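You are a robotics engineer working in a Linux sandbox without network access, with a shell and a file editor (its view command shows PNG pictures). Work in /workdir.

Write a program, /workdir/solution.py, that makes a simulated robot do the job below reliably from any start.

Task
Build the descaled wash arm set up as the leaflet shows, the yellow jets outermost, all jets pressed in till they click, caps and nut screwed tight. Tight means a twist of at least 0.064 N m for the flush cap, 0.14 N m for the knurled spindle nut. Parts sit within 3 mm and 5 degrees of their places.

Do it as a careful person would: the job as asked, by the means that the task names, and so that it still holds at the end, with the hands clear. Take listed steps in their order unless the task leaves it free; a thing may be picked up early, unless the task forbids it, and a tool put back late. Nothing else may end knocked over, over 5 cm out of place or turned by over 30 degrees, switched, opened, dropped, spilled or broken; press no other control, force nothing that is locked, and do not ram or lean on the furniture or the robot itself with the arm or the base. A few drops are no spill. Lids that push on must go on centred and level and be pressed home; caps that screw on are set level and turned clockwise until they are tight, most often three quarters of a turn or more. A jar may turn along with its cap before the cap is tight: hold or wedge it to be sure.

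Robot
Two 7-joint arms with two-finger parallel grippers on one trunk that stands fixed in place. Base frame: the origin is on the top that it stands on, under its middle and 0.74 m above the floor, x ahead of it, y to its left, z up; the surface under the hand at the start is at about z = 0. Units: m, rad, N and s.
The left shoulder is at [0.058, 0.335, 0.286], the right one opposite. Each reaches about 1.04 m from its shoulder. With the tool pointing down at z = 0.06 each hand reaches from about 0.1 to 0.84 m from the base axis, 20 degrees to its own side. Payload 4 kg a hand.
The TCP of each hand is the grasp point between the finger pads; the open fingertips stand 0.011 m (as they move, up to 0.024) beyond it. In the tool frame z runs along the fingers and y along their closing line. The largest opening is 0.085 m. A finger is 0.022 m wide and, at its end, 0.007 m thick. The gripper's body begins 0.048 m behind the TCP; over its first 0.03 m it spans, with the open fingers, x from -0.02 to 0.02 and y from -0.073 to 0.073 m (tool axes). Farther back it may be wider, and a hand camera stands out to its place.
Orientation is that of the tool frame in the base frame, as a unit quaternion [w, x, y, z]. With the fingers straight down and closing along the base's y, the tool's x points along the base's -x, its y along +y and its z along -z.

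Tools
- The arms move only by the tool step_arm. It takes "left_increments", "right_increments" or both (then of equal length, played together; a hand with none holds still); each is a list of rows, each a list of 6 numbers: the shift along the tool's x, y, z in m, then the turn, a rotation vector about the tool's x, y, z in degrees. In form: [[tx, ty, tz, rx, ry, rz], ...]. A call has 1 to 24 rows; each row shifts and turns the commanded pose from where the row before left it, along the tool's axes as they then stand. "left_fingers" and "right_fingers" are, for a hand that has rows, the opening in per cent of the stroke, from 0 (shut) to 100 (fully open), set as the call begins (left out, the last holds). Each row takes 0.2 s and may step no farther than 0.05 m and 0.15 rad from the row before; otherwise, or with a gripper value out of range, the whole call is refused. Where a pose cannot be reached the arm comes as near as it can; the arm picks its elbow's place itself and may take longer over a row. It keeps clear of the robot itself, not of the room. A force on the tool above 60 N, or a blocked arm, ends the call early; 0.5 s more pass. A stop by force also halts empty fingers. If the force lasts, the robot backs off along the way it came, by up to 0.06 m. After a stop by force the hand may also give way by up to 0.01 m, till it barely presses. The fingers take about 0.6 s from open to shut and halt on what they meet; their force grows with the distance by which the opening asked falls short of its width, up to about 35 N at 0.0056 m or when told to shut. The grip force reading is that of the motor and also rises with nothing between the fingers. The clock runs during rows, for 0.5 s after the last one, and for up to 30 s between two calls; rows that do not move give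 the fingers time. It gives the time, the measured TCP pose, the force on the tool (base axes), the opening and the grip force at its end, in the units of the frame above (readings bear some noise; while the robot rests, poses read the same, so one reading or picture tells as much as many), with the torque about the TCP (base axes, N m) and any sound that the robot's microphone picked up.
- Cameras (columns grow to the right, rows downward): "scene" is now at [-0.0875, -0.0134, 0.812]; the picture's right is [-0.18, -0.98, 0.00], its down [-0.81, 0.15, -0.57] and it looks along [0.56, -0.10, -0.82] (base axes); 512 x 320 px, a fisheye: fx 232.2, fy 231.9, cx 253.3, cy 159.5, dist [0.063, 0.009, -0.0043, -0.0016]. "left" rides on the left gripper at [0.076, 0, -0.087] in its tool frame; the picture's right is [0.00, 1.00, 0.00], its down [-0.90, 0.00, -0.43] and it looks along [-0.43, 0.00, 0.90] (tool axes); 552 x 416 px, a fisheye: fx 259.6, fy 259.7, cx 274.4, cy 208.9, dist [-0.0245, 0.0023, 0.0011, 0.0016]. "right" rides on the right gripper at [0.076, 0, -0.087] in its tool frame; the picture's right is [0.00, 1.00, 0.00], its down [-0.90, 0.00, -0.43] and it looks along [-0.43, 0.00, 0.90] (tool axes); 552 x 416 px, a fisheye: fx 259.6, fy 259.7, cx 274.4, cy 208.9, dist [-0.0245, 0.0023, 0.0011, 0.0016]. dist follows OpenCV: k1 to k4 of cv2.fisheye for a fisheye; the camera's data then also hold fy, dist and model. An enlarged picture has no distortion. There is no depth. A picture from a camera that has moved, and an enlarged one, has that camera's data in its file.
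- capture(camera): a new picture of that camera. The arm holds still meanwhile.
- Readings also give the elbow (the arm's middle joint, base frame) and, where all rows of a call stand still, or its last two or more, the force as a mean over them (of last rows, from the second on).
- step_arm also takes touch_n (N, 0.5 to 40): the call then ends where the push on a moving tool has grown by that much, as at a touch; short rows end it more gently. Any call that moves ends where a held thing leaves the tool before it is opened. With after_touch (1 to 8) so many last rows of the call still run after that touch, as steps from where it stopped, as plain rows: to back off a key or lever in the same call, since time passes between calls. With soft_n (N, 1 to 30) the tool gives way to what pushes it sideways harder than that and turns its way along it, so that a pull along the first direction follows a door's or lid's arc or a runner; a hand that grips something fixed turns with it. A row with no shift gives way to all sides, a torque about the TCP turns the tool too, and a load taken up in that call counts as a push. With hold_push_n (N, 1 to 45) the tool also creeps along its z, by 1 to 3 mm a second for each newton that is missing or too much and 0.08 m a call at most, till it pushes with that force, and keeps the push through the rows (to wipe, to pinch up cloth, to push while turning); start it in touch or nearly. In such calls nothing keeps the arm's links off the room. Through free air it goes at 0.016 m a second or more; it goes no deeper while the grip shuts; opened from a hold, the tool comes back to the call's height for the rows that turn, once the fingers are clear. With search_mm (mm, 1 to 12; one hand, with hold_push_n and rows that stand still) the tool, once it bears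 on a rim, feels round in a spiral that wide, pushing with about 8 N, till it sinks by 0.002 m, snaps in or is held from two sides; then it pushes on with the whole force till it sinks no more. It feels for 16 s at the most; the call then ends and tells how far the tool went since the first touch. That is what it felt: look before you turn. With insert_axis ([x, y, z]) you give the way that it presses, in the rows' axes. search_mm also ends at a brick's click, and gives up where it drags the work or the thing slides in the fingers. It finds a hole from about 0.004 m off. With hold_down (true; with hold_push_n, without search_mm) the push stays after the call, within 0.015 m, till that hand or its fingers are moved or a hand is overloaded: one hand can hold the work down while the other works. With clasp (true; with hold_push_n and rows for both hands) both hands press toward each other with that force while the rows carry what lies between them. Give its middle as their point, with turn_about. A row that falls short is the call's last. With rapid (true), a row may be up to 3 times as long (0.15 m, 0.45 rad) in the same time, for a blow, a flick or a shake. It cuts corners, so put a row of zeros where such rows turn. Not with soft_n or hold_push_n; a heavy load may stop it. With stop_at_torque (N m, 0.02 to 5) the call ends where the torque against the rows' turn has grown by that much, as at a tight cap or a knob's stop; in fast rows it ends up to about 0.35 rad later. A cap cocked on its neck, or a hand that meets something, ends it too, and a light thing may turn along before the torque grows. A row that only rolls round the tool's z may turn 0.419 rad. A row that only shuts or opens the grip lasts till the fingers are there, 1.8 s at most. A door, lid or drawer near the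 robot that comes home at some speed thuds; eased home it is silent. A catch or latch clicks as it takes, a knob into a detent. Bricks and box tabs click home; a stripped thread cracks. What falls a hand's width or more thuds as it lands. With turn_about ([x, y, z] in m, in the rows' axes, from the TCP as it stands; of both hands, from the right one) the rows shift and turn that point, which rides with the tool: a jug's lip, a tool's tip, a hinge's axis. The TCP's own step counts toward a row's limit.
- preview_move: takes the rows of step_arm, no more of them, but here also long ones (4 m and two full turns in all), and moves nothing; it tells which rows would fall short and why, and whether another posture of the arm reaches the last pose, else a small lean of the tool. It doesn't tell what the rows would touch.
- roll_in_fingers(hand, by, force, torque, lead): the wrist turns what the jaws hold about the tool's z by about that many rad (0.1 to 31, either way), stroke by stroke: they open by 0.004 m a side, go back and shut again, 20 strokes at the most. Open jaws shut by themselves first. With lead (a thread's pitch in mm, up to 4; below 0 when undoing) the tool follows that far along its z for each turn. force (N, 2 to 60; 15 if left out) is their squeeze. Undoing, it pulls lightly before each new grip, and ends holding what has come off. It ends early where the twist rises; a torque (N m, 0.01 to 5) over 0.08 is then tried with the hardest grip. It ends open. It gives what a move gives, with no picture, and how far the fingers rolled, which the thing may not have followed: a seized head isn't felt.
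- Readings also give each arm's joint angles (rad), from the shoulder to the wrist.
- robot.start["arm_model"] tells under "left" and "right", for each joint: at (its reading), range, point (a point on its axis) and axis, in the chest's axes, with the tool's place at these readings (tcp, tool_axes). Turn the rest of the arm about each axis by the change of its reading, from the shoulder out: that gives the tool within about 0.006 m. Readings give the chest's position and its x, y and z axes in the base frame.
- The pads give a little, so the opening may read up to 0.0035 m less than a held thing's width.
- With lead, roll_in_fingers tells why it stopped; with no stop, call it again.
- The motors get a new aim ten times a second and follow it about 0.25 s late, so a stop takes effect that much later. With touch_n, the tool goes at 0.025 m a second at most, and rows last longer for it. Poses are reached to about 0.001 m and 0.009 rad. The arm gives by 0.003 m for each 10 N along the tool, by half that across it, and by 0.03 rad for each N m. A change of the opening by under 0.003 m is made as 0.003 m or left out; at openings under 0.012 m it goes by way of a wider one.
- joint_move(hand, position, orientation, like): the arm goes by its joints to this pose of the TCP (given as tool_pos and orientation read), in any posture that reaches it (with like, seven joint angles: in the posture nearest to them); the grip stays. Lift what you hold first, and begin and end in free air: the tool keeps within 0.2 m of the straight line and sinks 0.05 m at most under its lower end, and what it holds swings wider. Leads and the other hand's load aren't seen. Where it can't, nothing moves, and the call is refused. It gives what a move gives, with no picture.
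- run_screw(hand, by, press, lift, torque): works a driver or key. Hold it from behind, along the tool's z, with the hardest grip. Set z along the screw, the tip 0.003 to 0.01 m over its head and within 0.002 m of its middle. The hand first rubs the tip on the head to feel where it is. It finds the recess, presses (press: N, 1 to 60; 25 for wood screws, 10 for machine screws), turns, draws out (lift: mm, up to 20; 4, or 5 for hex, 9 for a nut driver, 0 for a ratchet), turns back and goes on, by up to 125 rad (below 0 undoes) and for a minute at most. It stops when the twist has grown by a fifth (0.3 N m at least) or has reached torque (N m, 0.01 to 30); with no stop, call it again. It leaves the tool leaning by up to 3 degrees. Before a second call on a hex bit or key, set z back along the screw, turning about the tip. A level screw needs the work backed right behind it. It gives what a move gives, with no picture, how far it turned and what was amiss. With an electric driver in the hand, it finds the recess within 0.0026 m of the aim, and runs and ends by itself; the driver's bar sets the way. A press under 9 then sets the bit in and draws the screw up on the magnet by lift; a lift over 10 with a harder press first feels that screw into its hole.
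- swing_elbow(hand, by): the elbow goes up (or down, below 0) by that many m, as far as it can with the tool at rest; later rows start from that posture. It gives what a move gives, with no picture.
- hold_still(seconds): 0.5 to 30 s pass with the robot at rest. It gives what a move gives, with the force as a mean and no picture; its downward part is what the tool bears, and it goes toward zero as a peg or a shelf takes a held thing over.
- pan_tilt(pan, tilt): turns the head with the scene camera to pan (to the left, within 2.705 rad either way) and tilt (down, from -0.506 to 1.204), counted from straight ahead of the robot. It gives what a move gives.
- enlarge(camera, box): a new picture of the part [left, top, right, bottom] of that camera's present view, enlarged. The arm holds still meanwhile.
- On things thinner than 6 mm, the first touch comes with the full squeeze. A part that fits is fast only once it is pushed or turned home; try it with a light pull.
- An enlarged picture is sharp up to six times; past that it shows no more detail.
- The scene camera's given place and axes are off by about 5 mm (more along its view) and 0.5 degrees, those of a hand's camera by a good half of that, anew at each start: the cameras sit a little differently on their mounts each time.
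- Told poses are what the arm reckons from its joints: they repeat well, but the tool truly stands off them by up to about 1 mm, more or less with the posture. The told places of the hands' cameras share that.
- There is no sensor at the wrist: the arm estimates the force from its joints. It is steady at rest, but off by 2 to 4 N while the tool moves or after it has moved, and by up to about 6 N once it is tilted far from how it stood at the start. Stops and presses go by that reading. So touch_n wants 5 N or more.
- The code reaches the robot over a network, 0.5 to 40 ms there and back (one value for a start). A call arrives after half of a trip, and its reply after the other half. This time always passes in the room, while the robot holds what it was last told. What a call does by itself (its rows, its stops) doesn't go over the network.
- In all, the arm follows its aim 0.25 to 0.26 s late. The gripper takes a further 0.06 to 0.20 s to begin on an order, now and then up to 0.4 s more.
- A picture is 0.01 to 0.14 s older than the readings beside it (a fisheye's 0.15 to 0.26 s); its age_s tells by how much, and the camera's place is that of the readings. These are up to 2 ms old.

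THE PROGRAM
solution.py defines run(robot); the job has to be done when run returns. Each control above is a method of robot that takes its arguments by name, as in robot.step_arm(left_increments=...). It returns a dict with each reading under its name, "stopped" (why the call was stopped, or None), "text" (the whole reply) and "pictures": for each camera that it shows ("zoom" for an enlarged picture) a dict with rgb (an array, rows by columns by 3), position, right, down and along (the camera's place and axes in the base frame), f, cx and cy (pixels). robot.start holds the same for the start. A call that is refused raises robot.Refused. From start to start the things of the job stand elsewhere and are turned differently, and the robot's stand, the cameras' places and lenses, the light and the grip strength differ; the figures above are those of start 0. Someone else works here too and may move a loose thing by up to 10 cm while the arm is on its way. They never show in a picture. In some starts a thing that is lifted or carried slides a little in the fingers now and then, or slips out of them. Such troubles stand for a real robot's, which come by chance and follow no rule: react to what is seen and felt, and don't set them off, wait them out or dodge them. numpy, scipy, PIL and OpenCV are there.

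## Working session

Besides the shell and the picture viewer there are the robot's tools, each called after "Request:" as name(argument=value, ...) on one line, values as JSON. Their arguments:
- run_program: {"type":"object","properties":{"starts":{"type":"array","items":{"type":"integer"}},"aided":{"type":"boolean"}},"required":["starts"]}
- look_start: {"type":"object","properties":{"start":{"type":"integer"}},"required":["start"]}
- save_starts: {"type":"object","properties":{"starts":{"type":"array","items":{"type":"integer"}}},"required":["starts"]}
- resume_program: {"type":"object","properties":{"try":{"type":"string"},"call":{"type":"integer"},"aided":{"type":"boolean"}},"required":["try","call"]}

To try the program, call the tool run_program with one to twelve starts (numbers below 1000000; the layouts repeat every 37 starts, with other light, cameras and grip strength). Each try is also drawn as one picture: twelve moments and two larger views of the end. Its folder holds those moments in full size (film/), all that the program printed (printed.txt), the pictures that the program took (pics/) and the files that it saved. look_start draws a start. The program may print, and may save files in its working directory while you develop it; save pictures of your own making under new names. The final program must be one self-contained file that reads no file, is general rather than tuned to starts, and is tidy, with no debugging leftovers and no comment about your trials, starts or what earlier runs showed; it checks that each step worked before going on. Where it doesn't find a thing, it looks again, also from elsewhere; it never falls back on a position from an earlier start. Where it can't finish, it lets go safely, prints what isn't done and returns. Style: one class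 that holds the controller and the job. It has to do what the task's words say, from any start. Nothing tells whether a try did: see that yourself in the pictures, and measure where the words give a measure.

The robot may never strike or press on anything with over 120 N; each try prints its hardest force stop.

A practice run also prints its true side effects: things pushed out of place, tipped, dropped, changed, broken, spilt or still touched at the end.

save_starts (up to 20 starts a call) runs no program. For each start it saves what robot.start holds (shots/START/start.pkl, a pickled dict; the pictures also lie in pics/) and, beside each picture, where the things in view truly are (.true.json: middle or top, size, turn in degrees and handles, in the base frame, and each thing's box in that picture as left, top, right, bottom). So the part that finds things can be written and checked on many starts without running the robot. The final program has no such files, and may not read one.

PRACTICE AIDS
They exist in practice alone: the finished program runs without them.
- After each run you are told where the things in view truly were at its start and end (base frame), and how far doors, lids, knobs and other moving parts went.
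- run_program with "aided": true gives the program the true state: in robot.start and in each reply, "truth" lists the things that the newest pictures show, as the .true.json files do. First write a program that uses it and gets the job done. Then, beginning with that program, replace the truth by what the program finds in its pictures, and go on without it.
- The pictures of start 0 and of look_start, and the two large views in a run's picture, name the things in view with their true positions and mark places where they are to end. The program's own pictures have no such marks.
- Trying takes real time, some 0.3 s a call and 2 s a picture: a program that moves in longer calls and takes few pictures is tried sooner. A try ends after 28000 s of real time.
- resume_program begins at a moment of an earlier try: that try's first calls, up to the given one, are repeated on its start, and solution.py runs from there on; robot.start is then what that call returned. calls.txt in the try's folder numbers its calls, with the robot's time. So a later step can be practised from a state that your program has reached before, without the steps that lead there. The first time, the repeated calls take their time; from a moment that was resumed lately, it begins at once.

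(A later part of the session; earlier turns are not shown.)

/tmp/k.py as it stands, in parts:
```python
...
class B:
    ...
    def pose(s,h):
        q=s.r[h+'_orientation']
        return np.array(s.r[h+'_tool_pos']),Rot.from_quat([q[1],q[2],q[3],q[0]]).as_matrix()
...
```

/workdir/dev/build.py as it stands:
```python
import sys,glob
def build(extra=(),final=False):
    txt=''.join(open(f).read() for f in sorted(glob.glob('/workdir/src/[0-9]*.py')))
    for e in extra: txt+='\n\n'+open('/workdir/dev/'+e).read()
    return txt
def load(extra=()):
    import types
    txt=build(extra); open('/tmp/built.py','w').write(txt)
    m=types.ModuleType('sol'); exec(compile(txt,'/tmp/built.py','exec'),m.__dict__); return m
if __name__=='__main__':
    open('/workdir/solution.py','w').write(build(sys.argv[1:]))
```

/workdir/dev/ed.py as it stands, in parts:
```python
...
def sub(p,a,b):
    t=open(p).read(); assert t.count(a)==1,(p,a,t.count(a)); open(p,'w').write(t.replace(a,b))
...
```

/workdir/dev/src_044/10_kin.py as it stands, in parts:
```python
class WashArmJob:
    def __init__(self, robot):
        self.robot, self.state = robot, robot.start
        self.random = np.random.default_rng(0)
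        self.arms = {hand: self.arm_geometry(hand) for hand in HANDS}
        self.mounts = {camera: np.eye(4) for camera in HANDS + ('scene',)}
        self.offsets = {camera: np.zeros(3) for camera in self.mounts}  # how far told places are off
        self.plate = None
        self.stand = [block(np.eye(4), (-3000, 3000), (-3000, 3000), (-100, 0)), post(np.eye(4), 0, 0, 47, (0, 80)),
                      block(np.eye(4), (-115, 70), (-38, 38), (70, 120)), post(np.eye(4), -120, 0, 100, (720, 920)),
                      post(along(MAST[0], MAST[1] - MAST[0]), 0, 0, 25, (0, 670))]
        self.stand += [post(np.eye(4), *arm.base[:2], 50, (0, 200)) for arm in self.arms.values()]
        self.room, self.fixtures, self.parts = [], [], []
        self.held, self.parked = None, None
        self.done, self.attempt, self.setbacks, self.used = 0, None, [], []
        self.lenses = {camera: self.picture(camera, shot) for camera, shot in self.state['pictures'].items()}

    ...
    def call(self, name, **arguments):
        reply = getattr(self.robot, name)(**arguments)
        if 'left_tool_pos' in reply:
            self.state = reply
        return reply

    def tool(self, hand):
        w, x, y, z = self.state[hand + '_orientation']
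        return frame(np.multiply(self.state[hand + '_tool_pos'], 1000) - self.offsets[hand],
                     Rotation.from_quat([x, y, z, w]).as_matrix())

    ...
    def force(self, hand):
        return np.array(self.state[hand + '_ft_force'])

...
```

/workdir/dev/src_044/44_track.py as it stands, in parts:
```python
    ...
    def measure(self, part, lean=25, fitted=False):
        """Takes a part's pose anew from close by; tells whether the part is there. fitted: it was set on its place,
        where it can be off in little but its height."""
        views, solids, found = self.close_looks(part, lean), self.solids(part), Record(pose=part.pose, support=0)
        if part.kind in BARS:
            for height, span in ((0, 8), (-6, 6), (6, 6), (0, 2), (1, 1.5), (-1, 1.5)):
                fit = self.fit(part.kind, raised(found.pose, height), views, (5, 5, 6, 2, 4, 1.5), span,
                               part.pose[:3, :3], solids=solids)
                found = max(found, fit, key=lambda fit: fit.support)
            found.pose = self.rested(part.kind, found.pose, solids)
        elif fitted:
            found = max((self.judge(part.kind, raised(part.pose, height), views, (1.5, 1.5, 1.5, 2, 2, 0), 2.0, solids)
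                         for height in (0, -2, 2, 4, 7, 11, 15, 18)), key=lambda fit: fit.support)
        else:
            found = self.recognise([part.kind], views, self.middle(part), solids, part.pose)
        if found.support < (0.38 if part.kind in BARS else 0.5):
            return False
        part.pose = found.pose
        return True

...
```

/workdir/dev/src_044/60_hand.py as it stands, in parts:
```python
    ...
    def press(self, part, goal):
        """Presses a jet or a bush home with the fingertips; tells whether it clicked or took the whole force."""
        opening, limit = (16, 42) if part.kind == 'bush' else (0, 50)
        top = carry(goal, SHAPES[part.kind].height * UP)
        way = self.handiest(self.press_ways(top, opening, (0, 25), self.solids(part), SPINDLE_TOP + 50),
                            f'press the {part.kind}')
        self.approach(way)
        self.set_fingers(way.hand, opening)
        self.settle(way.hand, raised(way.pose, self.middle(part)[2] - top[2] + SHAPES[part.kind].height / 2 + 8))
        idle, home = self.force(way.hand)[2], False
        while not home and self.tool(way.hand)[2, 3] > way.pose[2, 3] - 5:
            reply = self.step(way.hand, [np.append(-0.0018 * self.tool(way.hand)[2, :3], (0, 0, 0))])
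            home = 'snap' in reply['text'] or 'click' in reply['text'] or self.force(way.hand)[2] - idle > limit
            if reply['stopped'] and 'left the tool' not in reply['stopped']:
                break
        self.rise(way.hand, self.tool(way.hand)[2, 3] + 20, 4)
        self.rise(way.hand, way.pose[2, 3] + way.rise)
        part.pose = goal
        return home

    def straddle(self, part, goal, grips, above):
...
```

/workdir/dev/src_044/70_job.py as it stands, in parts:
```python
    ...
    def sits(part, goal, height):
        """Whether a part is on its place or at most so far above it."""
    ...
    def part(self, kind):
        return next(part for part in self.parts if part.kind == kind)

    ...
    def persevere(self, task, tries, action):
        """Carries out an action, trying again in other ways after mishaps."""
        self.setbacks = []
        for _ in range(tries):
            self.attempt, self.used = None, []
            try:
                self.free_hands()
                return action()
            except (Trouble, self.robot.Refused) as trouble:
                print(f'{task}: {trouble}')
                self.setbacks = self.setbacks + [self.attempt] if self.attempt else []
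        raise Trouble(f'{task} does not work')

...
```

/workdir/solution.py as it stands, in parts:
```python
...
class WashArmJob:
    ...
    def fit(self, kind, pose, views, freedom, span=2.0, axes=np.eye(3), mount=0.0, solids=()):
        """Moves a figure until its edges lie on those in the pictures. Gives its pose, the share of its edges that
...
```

View /tmp/v.png

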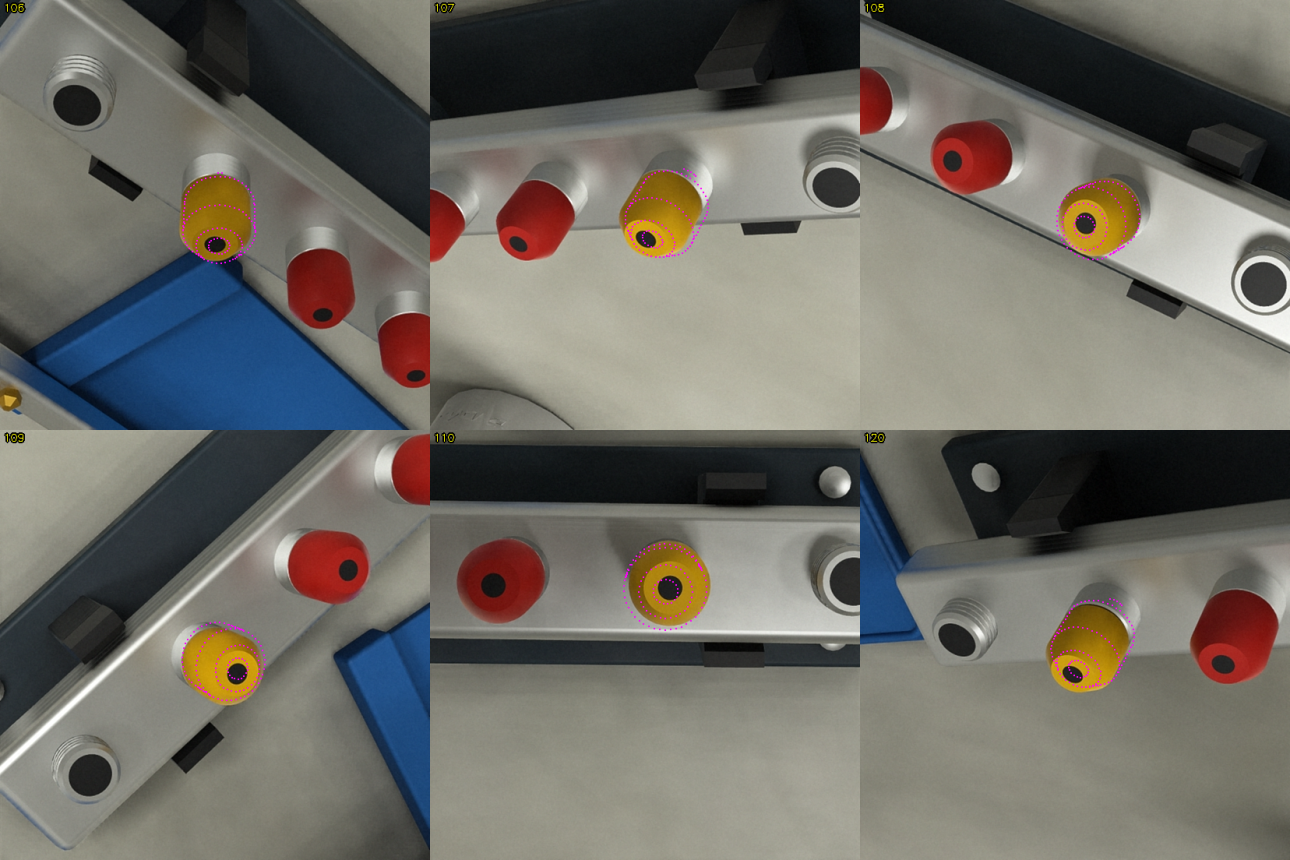

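```bash
cd /workdir; cat > /tmp/e.py <<'E'
from ed import *
sub('src/00_head.py','''        self.held, self.parked = None, None
''','''        self.held, self.parked, self.clicked = None, None, False
''') if 'self.held, self.parked = None, None' in open('src/00_head.py').read() else sub('src/10_kin.py','''        self.held, self.parked = None, None
''','''        self.held, self.parked, self.clicked = None, None, False
''')
sub('src/10_kin.py','''        reply = getattr(self.robot, name)(**arguments)
        if 'left_tool_pos' in reply:
            self.state = reply
''','''        """Calls a control. Keeps its readings, and whether a jet has been heard to go in or to come out again."""
        reply = getattr(self.robot, name)(**arguments)
        if 'left_tool_pos' in reply:
            self.state = reply
        sound = reply['text'].partition('heard:')[2].partition('\\n')[0]
        self.clicked = 'snap' in sound or 'click' in sound or self.clicked and 'pop' not in sound
''')
sub('src/60_hand.py','''        """Presses a jet or a bush home with the fingertips; tells whether it clicked or took the whole force."""
''','''        """Presses a jet or a bush with the fingertips; tells whether it is home. A bush is when it takes the whole
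        force. A jet may jam under that force: it has to click, or to hold still after presses in three other ways."""
''')
sub('src/60_hand.py','''        idle, home = self.force(way.hand)[2], False
        while not home and self.tool(way.hand)[2, 3] > way.pose[2, 3] - 5:
''','''        idle, firm = self.force(way.hand)[2], False
        while not (firm or self.clicked) and self.tool(way.hand)[2, 3] > way.pose[2, 3] - 5:
''')
sub('src/60_hand.py','''            home = 'snap' in reply['text'] or 'click' in reply['text'] or self.force(way.hand)[2] - idle > limit
''','''            firm = self.force(way.hand)[2] - idle > limit
''')
sub('src/60_hand.py','''        part.pose = goal
        return home
''','''        part.pose, self.presses = goal, self.presses + firm
        return self.clicked or firm and (part.kind == 'bush' or self.presses > 3)
''')
sub('src/10_kin.py','''        self.held, self.parked, self.clicked = None, None, False
''','''        self.held, self.parked, self.clicked, self.presses = None, None, False, 0
''')
sub('src/70_job.py','''        self.setbacks = []
        for _ in range(tries):
''','''        self.setbacks, self.clicked, self.presses = [], False, 0
        for _ in range(tries):
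''')
sub('src/44_track.py','''                         for height in (0, -2, 2, 4, 7, 11, 15, 18)), key=lambda fit: fit.support)
''','''                         for height in (0, -2, 2, 4, 7, 11, 15, 18)), key=lambda fit: fit.support)
            found.support -= 0.12 * (not self.sits(found, part.pose, 2.2))  # to be called off, it has to show clearly
''')
E
./pp /tmp/e.py; python3 dev/build.py; diff dev/final_044.py solution.py; awk 'length>120{print FILENAME": "FNR}' solution.py
grep -h "measure" runs/0[34]*/log.txt | grep -E "measure (bush|cap|nut|washer|spacer|red jet|yellow jet) True" | awk '{for(i=1;i<=NF;i++) if($i=="sup") print int($(i+1)*20)/20}' | sort -n | uniq -c
```

```text
304c304
<         self.held, self.parked = None, None
---
>         self.held, self.parked, self.clicked, self.presses = None, None, False, 0
310a311
>         """Calls a control. Keeps its readings, and whether a jet has been heard to go in or to come out again."""
313a315,316
>         sound = reply['text'].partition('heard:')[2].partition('\n')[0]
>         self.clicked = 'snap' in sound or 'click' in sound or self.clicked and 'pop' not in sound
1259a1263
>             found.support -= 0.12 * (not self.sits(found, part.pose, 2.2))  # to be called off, it has to show clearly
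1664c1668,1669
<         """Presses a jet or a bush home with the fingertips; tells whether it clicked or took the whole force."""
---
>         """Presses a jet or a bush with the fingertips; tells whether it is home. A bush is when it takes the whole
>         force. A jet may jam under that force: it has to click, or to hold still after presses in three other ways."""
1672,1673c1677,1678
<         idle, home = self.force(way.hand)[2], False
<         while not home and self.tool(way.hand)[2, 3] > way.pose[2, 3] - 5:
---
>         idle, firm = self.force(way.hand)[2], False
>         while not (firm or self.clicked) and self.tool(way.hand)[2, 3] > way.pose[2, 3] - 5:
1675c1680
<             home = 'snap' in reply['text'] or 'click' in reply['text'] or self.force(way.hand)[2] - idle > limit
---
>             firm = self.force(way.hand)[2] - idle > limit
1680,1681c1685,1686
<         part.pose = goal
<         return home
---
>         part.pose, self.presses = goal, self.presses + firm
>         return self.clicked or firm and (part.kind == 'bush' or self.presses > 3)
1937c1942
<         self.setbacks = []
---
>         self.setbacks, self.clicked, self.presses = [], False, 0
      1 0.5
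      7 0.6
     20 0.65
     88 0.7
    316 0.75
    399 0.8
    121 0.85
      5 0.9
```

```bash
cd /workdir; cat > /tmp/e.py <<'E'
from ed import *
sub('src/60_hand.py','''        """Presses a jet or a bush with the fingertips; tells whether it is home. A bush is when it takes the whole
        force. A jet may jam under that force: it has to click, or to hold still after presses in three other ways."""
''','''        """Presses a jet or a bush with the fingertips; tells whether it is home. A bush has to take the whole force.
        A jet may jam under that force, so it has to click, or else to take it in four different ways."""
''')
E
./pp /tmp/e.py; python3 dev/build.py; python3 -m py_compile solution.py; awk 'length>120{print FILENAME": "FNR}' solution.py; cp solution.py dev/final_049.py; cp -r src dev/src_049; sed -n '/def press(/,/def straddle/p' solution.py
```

```text
    def press(self, part, goal):
        """Presses a jet or a bush with the fingertips; tells whether it is home. A bush has to take the whole force.
        A jet may jam under that force, so it has to click, or else to take it in four different ways."""
        opening, limit = (16, 42) if part.kind == 'bush' else (0, 50)
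        top = carry(goal, SHAPES[part.kind].height * UP)
        way = self.handiest(self.press_ways(top, opening, (0, 25), self.solids(part), SPINDLE_TOP + 50),
                            f'press the {part.kind}')
        self.approach(way)
        self.set_fingers(way.hand, opening)
        self.settle(way.hand, raised(way.pose, self.middle(part)[2] - top[2] + SHAPES[part.kind].height / 2 + 8))
        idle, firm = self.force(way.hand)[2], False
        while not (firm or self.clicked) and self.tool(way.hand)[2, 3] > way.pose[2, 3] - 5:
            reply = self.step(way.hand, [np.append(-0.0018 * self.tool(way.hand)[2, :3], (0, 0, 0))])
            firm = self.force(way.hand)[2] - idle > limit
            if reply['stopped'] and 'left the tool' not in reply['stopped']:
                break
        self.rise(way.hand, self.tool(way.hand)[2, 3] + 20, 4)
        self.rise(way.hand, way.pose[2, 3] + way.rise)
        part.pose, self.presses = goal, self.presses + firm
        return self.clicked or firm and (part.kind == 'bush' or self.presses > 3)

    def straddle(self, part, goal, grips, above):
```

Request:
run_program(starts=[158,123,124,125,126,127,128])

```text
start 158: the program ran to its end; ended at 2547 s after 1334 calls; force stops 0; side effects: none; picture: runs/050_start158/film.png
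truly, at the start (base frame, m): wide wash arm middle [0.367, 0.295, 0.029], turned -100.0 degrees; thin rinse arm middle [0.436, 0.283, 0.026], turned -100.0 degrees; thrust washer middle [0.077, 0.436, 0.004], turned -152.0 degrees; thrust washer middle [0.408, 0.729, 0.004], turned -163.0 degrees; hub bush middle [0.405, 0.58, 0.022], turned 60.0 degrees; hub bush middle [0.264, 0.359, 0.024], turned -110.0 degrees; hub spacer middle [0.55, 0.64, 0.012], turned 8.0 degrees; drive jet middle [0.202, 0.281, 0.01], turned 42.0 degrees; wash jet middle [0.429, 0.038, 0.018], turned -102.0 degrees; wash jet middle [0.155, 0.134, 0.01], turned -70.0 degrees; wash jet middle [0.506, -0.122, 0.01], turned 147.0 degrees; wash jet middle [0.323, 0.046, 0.018], turned -110.0 degrees; drive jet middle [0.216, -0.111, 0.01], turned 4.0 degrees; flush cap middle [0.243, 0.199, 0.019], turned 50.0 degrees; flush cap middle [0.379, -0.122, 0.009], turned 176.0 degrees; knurled spindle nut middle [0.249, 0.642, 0.019], turned -106.0 degrees
truly, at the end (base frame, m): wide wash arm middle [0.259, 0.28, 0.053], turned -90.0 degrees; thin rinse arm middle [0.26, 0.281, 0.107], turned -90.0 degrees; thrust washer middle [0.26, 0.28, 0.034], turned -141.0 degrees; thrust washer middle [0.26, 0.28, 0.132], turned 174.0 degrees; hub bush middle [0.26, 0.28, 0.058], turned -31.0 degrees; hub bush middle [0.26, 0.281, 0.115], turned -36.0 degrees; hub spacer middle [0.26, 0.28, 0.083], turned -98.0 degrees; drive jet middle [0.259, 0.412, 0.072], turned -110.0 degrees; wash jet middle [0.259, 0.188, 0.072], turned -67.0 degrees; wash jet middle [0.259, 0.228, 0.072], turned 171.0 degrees; wash jet middle [0.259, 0.372, 0.072], turned 15.0 degrees; wash jet middle [0.259, 0.332, 0.072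], turned 30.0 degrees; drive jet middle [0.259, 0.148, 0.072], turned -30.0 degrees; flush cap middle [0.259, 0.458, 0.067], turned -8.0 degrees; flush cap middle [0.259, 0.102, 0.067], turned -139.0 degrees; knurled spindle nut middle [0.26, 0.28, 0.148], turned 179.0 degrees
fitting the red jet: the red jet slipped out of the fingers
fitting the red jet: the red jet may have moved
fitting the yellow jet: the yellow jet slipped out of the fingers
The wash arm set is built.

start 123: the program ran to its end; ended at 2257 s after 1195 calls; force stops 0; side effects: none; picture: runs/050_start123/film.png
truly, at the start (base frame, m): wide wash arm middle [0.358, 0.48, 0.029], turned -90.0 degrees; thin rinse arm middle [0.428, 0.48, 0.026], turned -90.0 degrees; thrust washer middle [0.397, 0.721, 0.012], turned -99.0 degrees; thrust washer middle [0.019, 0.637, 0.004], turned 172.0 degrees; hub bush middle [0.047, 0.567, 0.014], turned -167.0 degrees; hub bush middle [0.317, 0.906, 0.014], turned 50.0 degrees; hub spacer middle [0.233, 0.737, 0.02], turned -27.0 degrees; drive jet middle [0.166, 0.357, 0.01], turned -74.0 degrees; wash jet middle [0.167, 0.121, 0.01], turned 58.0 degrees; wash jet middle [0.514, 0.203, 0.01], turned 30.0 degrees; wash jet middle [0.349, 0.213, 0.01], turned 5.0 degrees; wash jet middle [0.275, 0.22, 0.009], turned 132.0 degrees; drive jet middle [0.345, 0.08, 0.018], turned 93.0 degrees; flush cap middle [0.209, 0.238, 0.009], turned -178.0 degrees; flush cap middle [0.306, 0.06, 0.017], turned -125.0 degrees; knurled spindle nut middle [0.469, 0.737, 0.019], turned -30.0 degrees
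truly, at the end (base frame, m): wide wash arm middle [0.26, 0.48, 0.053], turned -90.0 degrees; thin rinse arm middle [0.26, 0.479, 0.107], turned -90.0 degrees; thrust washer middle [0.26, 0.481, 0.034], turned -156.0 degrees; thrust washer middle [0.26, 0.48, 0.132], turned 147.0 degrees; hub bush middle [0.26, 0.481, 0.058], turned -168.0 degrees; hub bush middle [0.26, 0.48, 0.115], turned 18.0 degrees; hub spacer middle [0.26, 0.481, 0.083], turned -87.0 degrees; drive jet middle [0.26, 0.612, 0.072], turned -18.0 degrees; wash jet middle [0.26, 0.532, 0.072], turned 29.0 degrees; wash jet middle [0.26, 0.572, 0.072], turned 46.0 degrees; wash jet middle [0.26, 0.388, 0.072], turned -108.0 degrees; wash jet middle [0.26, 0.428, 0.072], turned 145.0 degrees; drive jet middle [0.259, 0.348, 0.072], turned -15.0 degrees; flush cap middle [0.259, 0.302, 0.067], turned -116.0 degrees; flush cap middle [0.261, 0.658, 0.067], turned 57.0 degrees; knurled spindle nut middle [0.26, 0.48, 0.148], turned -37.0 degrees
fitting the red jet: the fingers met something beside the red jet
The wash arm set is built.

start 124: the program ran to its end; ended at 2856 s after 1501 calls; force stops 0; side effects: none; picture: runs/050_start124/film.png
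truly, at the start (base frame, m): wide wash arm middle [0.322, 0.039, 0.029], turned -88.0 degrees; thin rinse arm middle [0.392, 0.041, 0.026], turned -88.0 degrees; thrust washer middle [0.13, 0.17, 0.004], turned 72.0 degrees; thrust washer middle [0.108, 0.054, 0.004], turned 21.0 degrees; hub bush middle [0.18, 0.456, 0.014], turned 125.0 degrees; hub bush middle [0.504, 0.339, 0.014], turned -143.0 degrees; hub spacer middle [0.25, 0.298, 0.02], turned 176.0 degrees; drive jet middle [0.102, -0.225, 0.01], turned -157.0 degrees; wash jet middle [0.165, -0.14, 0.01], turned -179.0 degrees; wash jet middle [0.199, -0.094, 0.02], turned 30.0 degrees; wash jet middle [0.188, -0.361, 0.01], turned -75.0 degrees; wash jet middle [0.254, -0.351, 0.01], turned 45.0 degrees; drive jet middle [0.447, -0.24, 0.01], turned -77.0 degrees; flush cap middle [0.256, -0.155, 0.014], turned 157.0 degrees; flush cap middle [0.373, -0.42, 0.009], turned -167.0 degrees; knurled spindle nut middle [0.057, 0.14, 0.011], turned 72.0 degrees
truly, at the end (base frame, m): wide wash arm middle [0.21, 0.03, 0.053], turned -90.0 degrees; thin rinse arm middle [0.21, 0.03, 0.107], turned -90.0 degrees; thrust washer middle [0.21, 0.03, 0.132], turned 48.0 degrees; thrust washer middle [0.21, 0.03, 0.034], turned -19.0 degrees; hub bush middle [0.21, 0.03, 0.058], turned 165.0 degrees; hub bush middle [0.21, 0.03, 0.115], turned 76.0 degrees; hub spacer middle [0.21, 0.03, 0.083], turned -139.0 degrees; drive jet middle [0.211, 0.162, 0.072], turned -18.0 degrees; wash jet middle [0.21, 0.082, 0.072], turned 23.0 degrees; wash jet middle [0.21, -0.022, 0.072], turned 24.0 degrees; wash jet middle [0.21, -0.062, 0.072], turned -30.0 degrees; wash jet middle [0.21, 0.122, 0.072], turned 16.0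 degrees; drive jet middle [0.21, -0.102, 0.072], turned -30.0 degrees; flush cap middle [0.209, -0.148, 0.067], turned -166.0 degrees; flush cap middle [0.211, 0.208, 0.067], turned -5.0 degrees; knurled spindle nut middle [0.21, 0.03, 0.148], turned 28.0 degrees
fitting the bush: the bush is not where it was
fitting the bush: the bush slipped out of the fingers
fitting the bush: the bush slipped out of the fingers
fitting the thin arm: the thin arm does not sit right
fitting the bush: the bush slipped out of the fingers
The wash arm set is built.

start 125: the program ran to its end; ended at 2485 s after 1346 calls; force stops 0; side effects: none; picture: runs/050_start125/film.png
truly, at the start (base frame, m): wide wash arm middle [0.522, 0.298, 0.029], turned -135.0 degrees; thin rinse arm middle [0.571, 0.249, 0.026], turned -135.0 degrees; thrust washer middle [0.788, 0.611, 0.004], turned -68.0 degrees; thrust washer middle [0.611, 0.599, 0.012], turned 162.0 degrees; hub bush middle [0.41, 0.448, 0.014], turned -37.0 degrees; hub bush middle [0.636, 0.717, 0.014], turned -163.0 degrees; hub spacer middle [0.722, 0.313, 0.012], turned 45.0 degrees; drive jet middle [0.398, 0.383, 0.01], turned -4.0 degrees; wash jet middle [0.572, 0.181, 0.01], turned 87.0 degrees; wash jet middle [0.187, 0.19, 0.01], turned -45.0 degrees; wash jet middle [0.456, 0.041, 0.01], turned 16.0 degrees; wash jet middle [0.36, 0.035, 0.018], turned 159.0 degrees; drive jet middle [0.279, 0.293, 0.01], turned 2.0 degrees; flush cap middle [0.2, 0.017, 0.009], turned 174.0 degrees; flush cap middle [0.327, 0.242, 0.019], turned -143.0 degrees; knurled spindle nut middle [0.675, 0.505, 0.019], turned 30.0 degrees
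truly, at the end (base frame, m): wide wash arm middle [0.453, 0.368, 0.053], turned -135.0 degrees; thin rinse arm middle [0.453, 0.368, 0.107], turned -134.0 degrees; thrust washer middle [0.453, 0.367, 0.132], turned 155.0 degrees; thrust washer middle [0.453, 0.367, 0.034], turned 87.0 degrees; hub bush middle [0.453, 0.368, 0.058], turned -68.0 degrees; hub bush middle [0.453, 0.368, 0.115], turned 166.0 degrees; hub spacer middle [0.453, 0.367, 0.083], turned 14.0 degrees; drive jet middle [0.547, 0.461, 0.072], turned 62.0 degrees; wash jet middle [0.416, 0.331, 0.072], turned -75.0 degrees; wash jet middle [0.388, 0.303, 0.072], turned -75.0 degrees; wash jet middle [0.49, 0.404, 0.072], turned 106.0 degrees; wash jet middle [0.518, 0.432, 0.072], turned -33.0 degrees; drive jet middle [0.359, 0.275, 0.072], turned -110.0 degrees; flush cap middle [0.327, 0.242, 0.067], turned -111.0 degrees; flush cap middle [0.579, 0.493, 0.067], turned 82.0 degrees; knurled spindle nut middle [0.453, 0.368, 0.148], turned 18.0 degrees
fitting the wide arm: the wide arm does not sit right
fitting the bush: the bush is not where it was
The wash arm set is built.

start 126: the program ran to its end; ended at 2534 s after 1388 calls; force stops 0; side effects: none; picture: runs/050_start126/film.png
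truly, at the start (base frame, m): wide wash arm middle [0.371, 0.091, 0.029], turned -96.0 degrees; thin rinse arm middle [0.441, 0.084, 0.026], turned -96.0 degrees; thrust washer middle [0.268, 0.117, 0.014], turned -30.0 degrees; thrust washer middle [0.098, 0.108, 0.004], turned -104.0 degrees; hub bush middle [0.299, 0.362, 0.022], turned 131.0 degrees; hub bush middle [0.103, 0.179, 0.014], turned 126.0 degrees; hub spacer middle [0.206, 0.552, 0.012], turned 180.0 degrees; drive jet middle [0.343, -0.301, 0.01], turned 24.0 degrees; wash jet middle [0.248, 0.043, 0.02], turned -20.0 degrees; wash jet middle [0.156, -0.261, 0.01], turned 69.0 degrees; wash jet middle [0.172, -0.062, 0.01], turned 146.0 degrees; wash jet middle [0.322, 0.024, 0.01], turned 29.0 degrees; drive jet middle [0.455, -0.331, 0.01], turned -142.0 degrees; flush cap middle [0.584, -0.222, 0.009], turned -6.0 degrees; flush cap middle [0.413, -0.217, 0.017], turned 11.0 degrees; knurled spindle nut middle [0.367, 0.499, 0.011], turned 58.0 degrees
truly, at the end (base frame, m): wide wash arm middle [0.26, 0.08, 0.053], turned -90.0 degrees; thin rinse arm middle [0.26, 0.079, 0.107], turned -90.0 degrees; thrust washer middle [0.26, 0.08, 0.034], turned -31.0 degrees; thrust washer middle [0.26, 0.08, 0.132], turned -109.0 degrees; hub bush middle [0.26, 0.08, 0.115], turned 55.0 degrees; hub bush middle [0.26, 0.08, 0.058], turned 112.0 degrees; hub spacer middle [0.259, 0.08, 0.083], turned 104.0 degrees; drive jet middle [0.26, 0.212, 0.072], turned 23.0 degrees; wash jet middle [0.26, 0.172, 0.072], turned -41.0 degrees; wash jet middle [0.26, 0.132, 0.072], turned 180.0 degrees; wash jet middle [0.26, 0.028, 0.072], turned -30.0 degrees; wash jet middle [0.26, -0.012, 0.072], turned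 155.0 degrees; drive jet middle [0.26, -0.052, 0.072], turned -30.0 degrees; flush cap middle [0.26, 0.258, 0.067], turned 69.0 degrees; flush cap middle [0.259, -0.098, 0.067], turned 58.0 degrees; knurled spindle nut middle [0.26, 0.08, 0.148], turned -17.0 degrees
fitting the red jet: the red jet is not where it was
The wash arm set is built.

start 127: the program ran to its end; ended at 2405 s after 1246 calls; force stops 0; side effects: none; picture: runs/050_start127/film.png
truly, at the start (base frame, m): wide wash arm middle [0.366, 0.276, 0.029], turned -93.0 degrees; thin rinse arm middle [0.435, 0.272, 0.026], turned -93.0 degrees; thrust washer middle [0.412, 0.734, 0.004], turned 93.0 degrees; thrust washer middle [0.228, 0.629, 0.012], turned 129.0 degrees; hub bush middle [0.184, 0.721, 0.014], turned 145.0 degrees; hub bush middle [0.326, 0.616, 0.022], turned 79.0 degrees; hub spacer middle [0.323, 0.711, 0.012], turned -125.0 degrees; drive jet middle [0.444, 0.015, 0.009], turned 40.0 degrees; wash jet middle [0.295, 0.204, 0.019], turned -130.0 degrees; wash jet middle [0.208, 0.102, 0.01], turned 158.0 degrees; wash jet middle [0.274, 0.156, 0.02], turned -31.0 degrees; wash jet middle [0.297, -0.122, 0.018], turned 142.0 degrees; drive jet middle [0.247, -0.187, 0.009], turned 14.0 degrees; flush cap middle [0.077, 0.123, 0.009], turned -3.0 degrees; flush cap middle [0.47, -0.089, 0.015], turned 174.0 degrees; knurled spindle nut middle [0.534, 0.644, 0.011], turned -144.0 degrees
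truly, at the end (base frame, m): wide wash arm middle [0.26, 0.28, 0.053], turned -90.0 degrees; thin rinse arm middle [0.261, 0.28, 0.107], turned -90.0 degrees; thrust washer middle [0.26, 0.28, 0.132], turned 71.0 degrees; thrust washer middle [0.26, 0.28, 0.034], turned 49.0 degrees; hub bush middle [0.26, 0.28, 0.115], turned 72.0 degrees; hub bush middle [0.26, 0.28, 0.058], turned -11.0 degrees; hub spacer middle [0.26, 0.28, 0.083], turned 85.0 degrees; drive jet middle [0.261, 0.412, 0.072], turned 4.0 degrees; wash jet middle [0.26, 0.188, 0.072], turned -43.0 degrees; wash jet middle [0.26, 0.228, 0.072], turned -30.0 degrees; wash jet middle [0.26, 0.332, 0.072], turned -42.0 degrees; wash jet middle [0.26, 0.372, 0.072], turned 15.0 degrees; drive jet middle [0.26, 0.148, 0.072], turned 141.0 degrees; flush cap middle [0.259, 0.102, 0.067], turned -31.0 degrees; flush cap middle [0.261, 0.458, 0.067], turned -83.0 degrees; knurled spindle nut middle [0.26, 0.28, 0.148], turned 142.0 degrees
fitting the wide arm: the wide arm does not sit right
The wash arm set is built.

start 128: the program ran to its end; ended at 2557 s after 1313 calls; force stops 0; side effects: none; picture: runs/050_start128/film.png
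truly, at the start (base frame, m): wide wash arm middle [0.37, -0.005, 0.029], turned -88.0 degrees; thin rinse arm middle [0.44, -0.003, 0.026], turned -88.0 degrees; thrust washer middle [0.295, 0.285, 0.012], turned -94.0 degrees; thrust washer middle [0.182, 0.039, 0.004], turned -17.0 degrees; hub bush middle [0.166, 0.257, 0.014], turned 166.0 degrees; hub bush middle [0.289, 0.154, 0.024], turned 42.0 degrees; hub spacer middle [0.173, 0.132, 0.012], turned 83.0 degrees; drive jet middle [0.264, -0.08, 0.02], turned 172.0 degrees; wash jet middle [0.25, -0.132, 0.02], turned 10.0 degrees; wash jet middle [0.48, -0.383, 0.01], turned -87.0 degrees; wash jet middle [0.152, -0.195, 0.01], turned -56.0 degrees; wash jet middle [0.263, -0.419, 0.01], turned -14.0 degrees; drive jet middle [0.184, -0.123, 0.01], turned -78.0 degrees; flush cap middle [0.528, -0.265, 0.009], turned -61.0 degrees; flush cap middle [0.101, -0.17, 0.009], turned 169.0 degrees; knurled spindle nut middle [0.568, 0.344, 0.011], turned -56.0 degrees
truly, at the end (base frame, m): wide wash arm middle [0.26, -0.02, 0.053], turned -90.0 degrees; thin rinse arm middle [0.26, -0.02, 0.107], turned -90.0 degrees; thrust washer middle [0.26, -0.021, 0.132], turned -108.0 degrees; thrust washer middle [0.26, -0.02, 0.034], turned -16.0 degrees; hub bush middle [0.26, -0.02, 0.115], turned -119.0 degrees; hub bush middle [0.26, -0.02, 0.058], turned 12.0 degrees; hub spacer middle [0.26, -0.02, 0.083], turned 53.0 degrees; drive jet middle [0.261, 0.112, 0.072], turned 20.0 degrees; wash jet middle [0.26, 0.032, 0.072], turned 55.0 degrees; wash jet middle [0.26, 0.072, 0.072], turned 5.0 degrees; wash jet middle [0.26, -0.072, 0.072], turned 0.0 degrees; wash jet middle [0.26, -0.112, 0.072], turned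 -31.0 degrees; drive jet middle [0.259, -0.152, 0.072], turned 180.0 degrees; flush cap middle [0.261, 0.158, 0.067], turned 30.0 degrees; flush cap middle [0.259, -0.198, 0.067], turned -160.0 degrees; knurled spindle nut middle [0.26, -0.02, 0.148], turned -117.0 degrees
fitting the wide arm: the wide arm slipped out of the fingers
fitting the yellow jet: the fingers met something beside the yellow jet
fitting the nut: the nut slipped out of the fingers
The wash arm set is built.
```

```bash
cd /workdir; grep -l "wide arm does not sit" runs/*/printed.txt runs/*/log.txt; ./mk; cat >> solution.py <<'E'
def HOOK(s):
    old=s.install
    def install(kind,goal):
        if s.done>=2: raise RuntimeError('enough')
        return old(kind,goal)
    s.install=install
E
```

```text
runs/047_start121/printed.txt
runs/050_start125/printed.txt
runs/050_start127/printed.txt
```

Request:
run_program(starts=[125,127], aided=true)

```text
start 125: the program ran to its end; ended at 707 s after 357 calls; force stops 0; side effects: none; picture: runs/051_start125/film.png
truly, at the start (base frame, m): wide wash arm middle [0.522, 0.298, 0.029], turned -135.0 degrees; thin rinse arm middle [0.571, 0.249, 0.026], turned -135.0 degrees; thrust washer middle [0.788, 0.611, 0.004], turned -68.0 degrees; thrust washer middle [0.611, 0.599, 0.012], turned 162.0 degrees; hub bush middle [0.41, 0.448, 0.014], turned -37.0 degrees; hub bush middle [0.636, 0.717, 0.014], turned -163.0 degrees; hub spacer middle [0.722, 0.313, 0.012], turned 45.0 degrees; drive jet middle [0.398, 0.383, 0.01], turned -4.0 degrees; wash jet middle [0.572, 0.181, 0.01], turned 87.0 degrees; wash jet middle [0.187, 0.19, 0.01], turned -45.0 degrees; wash jet middle [0.456, 0.041, 0.01], turned 16.0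 degrees; wash jet middle [0.36, 0.035, 0.018], turned 159.0 degrees; drive jet middle [0.279, 0.293, 0.01], turned 2.0 degrees; flush cap middle [0.2, 0.017, 0.009], turned 174.0 degrees; flush cap middle [0.327, 0.242, 0.019], turned -143.0 degrees; knurled spindle nut middle [0.675, 0.505, 0.019], turned 30.0 degrees
truly, at the end (base frame, m): wide wash arm middle [0.454, 0.369, 0.053], turned -135.0 degrees; thin rinse arm middle [0.571, 0.249, 0.026], turned -135.0 degrees; thrust washer middle [0.788, 0.611, 0.004], turned -68.0 degrees; thrust washer middle [0.453, 0.368, 0.034], turned -168.0 degrees; hub bush middle [0.41, 0.448, 0.014], turned -37.0 degrees; hub bush middle [0.636, 0.717, 0.014], turned -163.0 degrees; hub spacer middle [0.722, 0.313, 0.012], turned 45.0 degrees; drive jet middle [0.398, 0.383, 0.01], turned -4.0 degrees; wash jet middle [0.572, 0.181, 0.01], turned 87.0 degrees; wash jet middle [0.187, 0.19, 0.01], turned -45.0 degrees; wash jet middle [0.456, 0.041, 0.01], turned 16.0 degrees; wash jet middle [0.36, 0.035, 0.018], turned 159.0 degrees; drive jet middle [0.279, 0.293, 0.01], turned 2.0 degrees; flush cap middle [0.2, 0.017, 0.009], turned 174.0 degrees; flush cap middle [0.269, -0.043, 0.009], turned -9.0 degrees; knurled spindle nut middle [0.675, 0.505, 0.019], turned 30.0 degrees
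FAILED 2 RuntimeError('enough')

start 127: the program ran to its end; ended at 686 s after 368 calls; force stops 0; side effects: none; picture: runs/051_start127/film.png
truly, at the start (base frame, m): wide wash arm middle [0.366, 0.276, 0.029], turned -93.0 degrees; thin rinse arm middle [0.435, 0.272, 0.026], turned -93.0 degrees; thrust washer middle [0.412, 0.734, 0.004], turned 93.0 degrees; thrust washer middle [0.228, 0.629, 0.012], turned 129.0 degrees; hub bush middle [0.184, 0.721, 0.014], turned 145.0 degrees; hub bush middle [0.326, 0.616, 0.022], turned 79.0 degrees; hub spacer middle [0.323, 0.711, 0.012], turned -125.0 degrees; drive jet middle [0.444, 0.015, 0.009], turned 40.0 degrees; wash jet middle [0.295, 0.204, 0.019], turned -130.0 degrees; wash jet middle [0.208, 0.102, 0.01], turned 158.0 degrees; wash jet middle [0.274, 0.156, 0.02], turned -31.0 degrees; wash jet middle [0.297, -0.122, 0.018], turned 142.0 degrees; drive jet middle [0.247, -0.187, 0.009], turned 14.0 degrees; flush cap middle [0.077, 0.123, 0.009], turned -3.0 degrees; flush cap middle [0.47, -0.089, 0.015], turned 174.0 degrees; knurled spindle nut middle [0.534, 0.644, 0.011], turned -144.0 degrees
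truly, at the end (base frame, m): wide wash arm middle [0.26, 0.281, 0.053], turned -90.0 degrees; thin rinse arm middle [0.435, 0.272, 0.026], turned -93.0 degrees; thrust washer middle [0.412, 0.734, 0.004], turned 93.0 degrees; thrust washer middle [0.26, 0.281, 0.034], turned 52.0 degrees; hub bush middle [0.184, 0.721, 0.014], turned 145.0 degrees; hub bush middle [0.326, 0.616, 0.022], turned 79.0 degrees; hub spacer middle [0.323, 0.711, 0.012], turned -125.0 degrees; drive jet middle [0.444, 0.015, 0.009], turned 40.0 degrees; wash jet middle [0.5, 0.061, 0.009], turned -150.0 degrees; wash jet middle [0.208, 0.102, 0.01], turned 158.0 degrees; wash jet middle [0.521, -0.164, 0.01], turned -60.0 degrees; wash jet middle [0.297, -0.122, 0.018], turned 142.0 degrees; drive jet middle [0.247, -0.187, 0.009], turned 14.0 degrees; flush cap middle [0.077, 0.123, 0.009], turned -3.0 degrees; flush cap middle [0.47, -0.089, 0.015], turned 174.0 degrees; knurled spindle nut middle [0.534, 0.644, 0.011], turned -144.0 degrees
FAILED 2 RuntimeError('enough')
```

```bash
cd /workdir; python3 dev/build.py; cmp solution.py dev/final_049.py && echo final restored; for s in 125 127; do L=$(ls -d runs/*_start$s | tail -1)/log.txt; echo $L; sed -n '/=== STEP wide arm/,$p' $L | grep -v -E "^  |Trace" | tail -32 | cut -c1-220; done
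```

```text
final restored
runs/051_start125/log.txt
[261 533] === STEP wide arm (0.0 0.0 38.0|0.00 0.00 1.00 y0.00) cpu 75
[261 533] ASIDE cap (-0.5 -177.5 10.2|-0.01 -0.00 1.00 y3.16)
[261 533] take cap right (25, 0, True) open 44.2 cost 1.3 (-0.5 -177.5 10.2|-0.01 -0.00 1.00 y3.16)
[266 548] REFUSED joint_move it found no way there; nothing moved
[280 572]    hover fit 0.69 [63] [-0.08 -0.37 -0.03] gap 27.5
[287 586]    grip sup 0.83 v[64] 1 moved [ 0.21 -0.39  0.78] [ 0.08 -0.01  0.04] (159.9 -420.4 23.8|-0.00 0.01 1.00 y44.62) TRUE (159.1 -420.4 25.0|0.00 0.00 1.00 y44.96)[0.025, 0.043]
[291 590]    lower to 5.0 left -0.0 (160.1 -420.1 5.0|0.01 -0.00 1.00 y44.56) F [0.8 0.6 1.2] 
[292 592]    lower to -1.0 left 0.2 (160.0 -419.7 -0.8|0.01 -0.00 1.00 y44.56) F [1.4 0.6 3.4] 
[301 606] measure cap True sup 0.77 v[65, 66] (160.2 -420.2 0.2|-0.00 -0.01 1.00 y44.56) TRUE (160.5 -420.4 0.0|0.00 0.00 1.00 y44.96)[0.0, 0.018]
[301 606] aside done True
[301 606] take wide arm right (22, 0) open 52.0 cost 0.3 (97.8 -0.2 14.5|0.00 0.00 1.00 y-0.03)
[312 629]    hover fit 0.58 [67] [-0.22  0.03 -0.31] gap 36.0
[318 635]    grip sup 0.62 v[68] 1 moved [-0.08 -0.26  0.08] [-0.04  0.22 -0.11] (-55.4 -0.4 175.8|-0.00 0.00 1.00 y0.07) TRUE (-54.9 0.5 176.0|0.00 0.00 1.00 y-0.04)[0.175, 0.207]
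[321 638]    base 0.65 (-0.1 -0.1 0.4|0.00 0.00 1.00 y0.04) spin (-0.1 -0.1 38.4|0.00 0.00 1.00 y0.04)
[322 640]    lower to 156.0 left -0.1 (0.2 0.4 155.9|-0.00 0.00 1.00 y0.07) F [ 1.1  0.2 -2.6] 
[326 644]    lower to 145.0 left 0.9 (-0.1 0.2 145.9|-0.00 0.00 1.00 y0.16) F [ 0.8  1.5 -3.3] 
[327 645]    lower to 141.0 left -1.4 (0.3 -0.1 139.5|-0.00 0.00 1.00 y0.17) F [ 1.6  0.6 -3.5] 
[328 647]    lower to 131.0 left 0.5 (0.3 0.6 131.5|-0.00 0.00 1.00 y0.17) F [ 1.7  0.2 -3.1] 
[329 650]    lower to 62.0 left 0.5 (0.1 0.0 62.5|-0.00 0.00 1.00 y0.17) F [ 1.7  0.8 -4.3] 
[333 655]    lower to 49.0 left -0.3 (0.4 0.1 48.7|0.00 0.00 1.00 y0.09) F [ 0.9  0.7 -2.5] 
[334 656]    lower to 45.0 left -0.3 (0.2 -0.2 44.7|0.00 0.00 1.00 y0.09) F [ 0.8  1.1 -3.5] 
[335 658]    lower to 40.0 left -0.5 (-0.9 0.5 39.5|0.00 0.00 1.00 y-0.01) F [ 1.6  0.9 -3.3] 
[336 660]    lower to 37.0 left 1.0 (-0.8 1.0 38.3|0.00 -0.01 1.00 y0.26) F [-0.6 -1.4  1.4] 
[350 690] measure wide arm True sup 0.62 v[69, 70, 71] (0.6 1.4 38.6|-0.01 0.00 1.00 y0.23) TRUE (0.3 1.8 38.0|0.00 0.00 1.00 y-0.04)[0.038, 0.068]
RuntimeError: enough
[357 707] FAILED
runs/051_start127/log.txt
[246 482] === STEP wide arm (0.0 0.0 38.0|0.00 0.00 1.00 y0.00) cpu 63
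[246 482] ASIDE red jet (3.0 -117.8 19.7|0.85 -0.52 0.01 y6.55)
[246 482] take red jet right ('pinch', 105, 15, 0, 1.5) open 44.0 cost 0.6 (3.0 -117.8 19.7|0.85 -0.52 0.01 y6.55)
[262 516]    hover fit 0.75 [61] [-0.42 -0.28  0.01] gap 27.1
[268 527]    lower to 14.5 left 0.3 (248.7 -446.1 14.8|0.86 0.50 0.00 y-71.58) F [ 0.7 -0.6  2.1] 
[269 528]    lower to 8.5 left 1.2 (248.9 -446.4 9.7|0.86 0.50 0.00 y-71.58) F [0.4 0.5 4.5] 
[278 543] measure red jet True sup 0.73 v[62, 63] (251.1 -450.1 9.7|0.87 0.50 0.00 y21.55) TRUE (255.9 -432.2 9.5|0.50 -0.86 0.00 y-59.84)[-0.003, 0.022]
[278 543] aside done True
[278 543] ASIDE red jet (45.3 -83.8 19.4|-0.77 0.64 0.00 y-39.95)
[278 543] take red jet right (90, 1, False) open 35.0 cost 0.3 (45.3 -83.8 19.4|-0.77 0.64 0.00 y-39.95)
[290 566]    hover fit 0.81 [64] [-0.14 -0.95 -0.07] gap 18.5
[296 571]    grip sup 0.82 v[65] 1 moved [-0.32  0.18  0.83] [-0.    0.15  0.01] (246.2 -231.7 32.9|-0.50 0.86 -0.01 y-75.73) TRUE (251.3 -213.4 31.5|-0.88 -0.47 0.00 y28.16)[0.022, 0.045]
[300 575]    lower to 14.5 left -0.8 (246.8 -231.1 13.7|-0.50 0.87 0.00 y-71.78) F [ 0.7  1.2 -0.2] 
[301 577]    lower to 8.5 left -0.0 (246.7 -230.7 8.5|-0.50 0.86 0.00 y35.78) F [0.1 0.6 0.8] 
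[310 590] measure red jet True sup 0.73 v[66, 67] (246.9 -230.4 9.6|-0.50 0.87 0.00 y54.62) TRUE (252.1 -212.0 9.5|-0.86 -0.50 0.00 y30.16)[-0.002, 0.021]
[310 590] aside done True
[310 590] take wide arm right (0, 0) open 52.0 cost 0.1 (105.9 -4.3 13.9|-0.01 -0.00 1.00 y-3.41)
[323 610]    hover fit 0.55 [68] [ 0.04 -0.22 -0.05] gap 36.0
[329 616]    grip sup 0.56 v[69] 1 moved [ 0.29  0.45 -0.65] [ 0.24 -0.    0.15] (-54.2 0.8 175.9|0.01 0.00 1.00 y-0.10) TRUE (-53.8 0.7 176.0|0.00 0.00 1.00 y0.16)[0.176, 0.206]
[332 619]    base 0.64 (0.3 1.2 0.1|0.00 0.00 1.00 y-0.25) spin (0.3 1.2 38.1|0.00 0.00 1.00 y-0.25)
[333 620]    lower to 156.0 left -0.1 (-0.2 0.6 155.9|0.00 -0.00 1.00 y-0.10) F [ 0.1 -0.5 -2.3] 
[337 625]    lower to 145.0 left 0.1 (-0.1 1.2 145.0|-0.00 0.00 1.00 y-0.18) F [ 0.6  1.2 -2.9] 
[338 626]    lower to 141.0 left -0.2 (-0.1 0.9 140.8|-0.00 0.00 1.00 y-0.18) F [ 1.   0.9 -3.2] 
[339 628]    lower to 131.0 left 0.1 (0.4 0.8 131.1|0.00 0.00 1.00 y-0.10) F [-0.2  0.  -3.2] 
[340 632]    lower to 62.0 left 0.2 (0.5 0.9 62.3|0.00 -0.00 1.00 y-0.18) F [ 0.   0.  -4.2] 
[344 637]    lower to 49.0 left -0.7 (-0.0 0.6 48.4|-0.00 -0.00 1.00 y-0.59) F [-0.7 -0.1 -2.9] 
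[345 638]    lower to 45.0 left 0.8 (0.2 0.6 45.8|-0.01 -0.00 1.00 y-0.43) F [-1.4  0.9 -2.5] 
[346 639]    lower to 40.0 left -0.3 (0.2 0.2 39.7|-0.01 -0.00 1.00 y-0.43) F [ 0.1  0.2 -3. ] 
[347 640]    lower to 37.0 left 1.5 (0.4 0.9 38.5|-0.01 -0.00 1.00 y-0.43) F [ 0.3 -0.6 -1.6] 
[364 677] measure wide arm True sup 0.63 v[70, 71, 72] (-0.1 0.6 37.8|-0.00 0.00 1.00 y-0.34) TRUE (0.2 0.8 38.0|0.00 0.00 1.00 y0.16)[0.038, 0.068]
RuntimeError: enough
[368 686] FAILED
```

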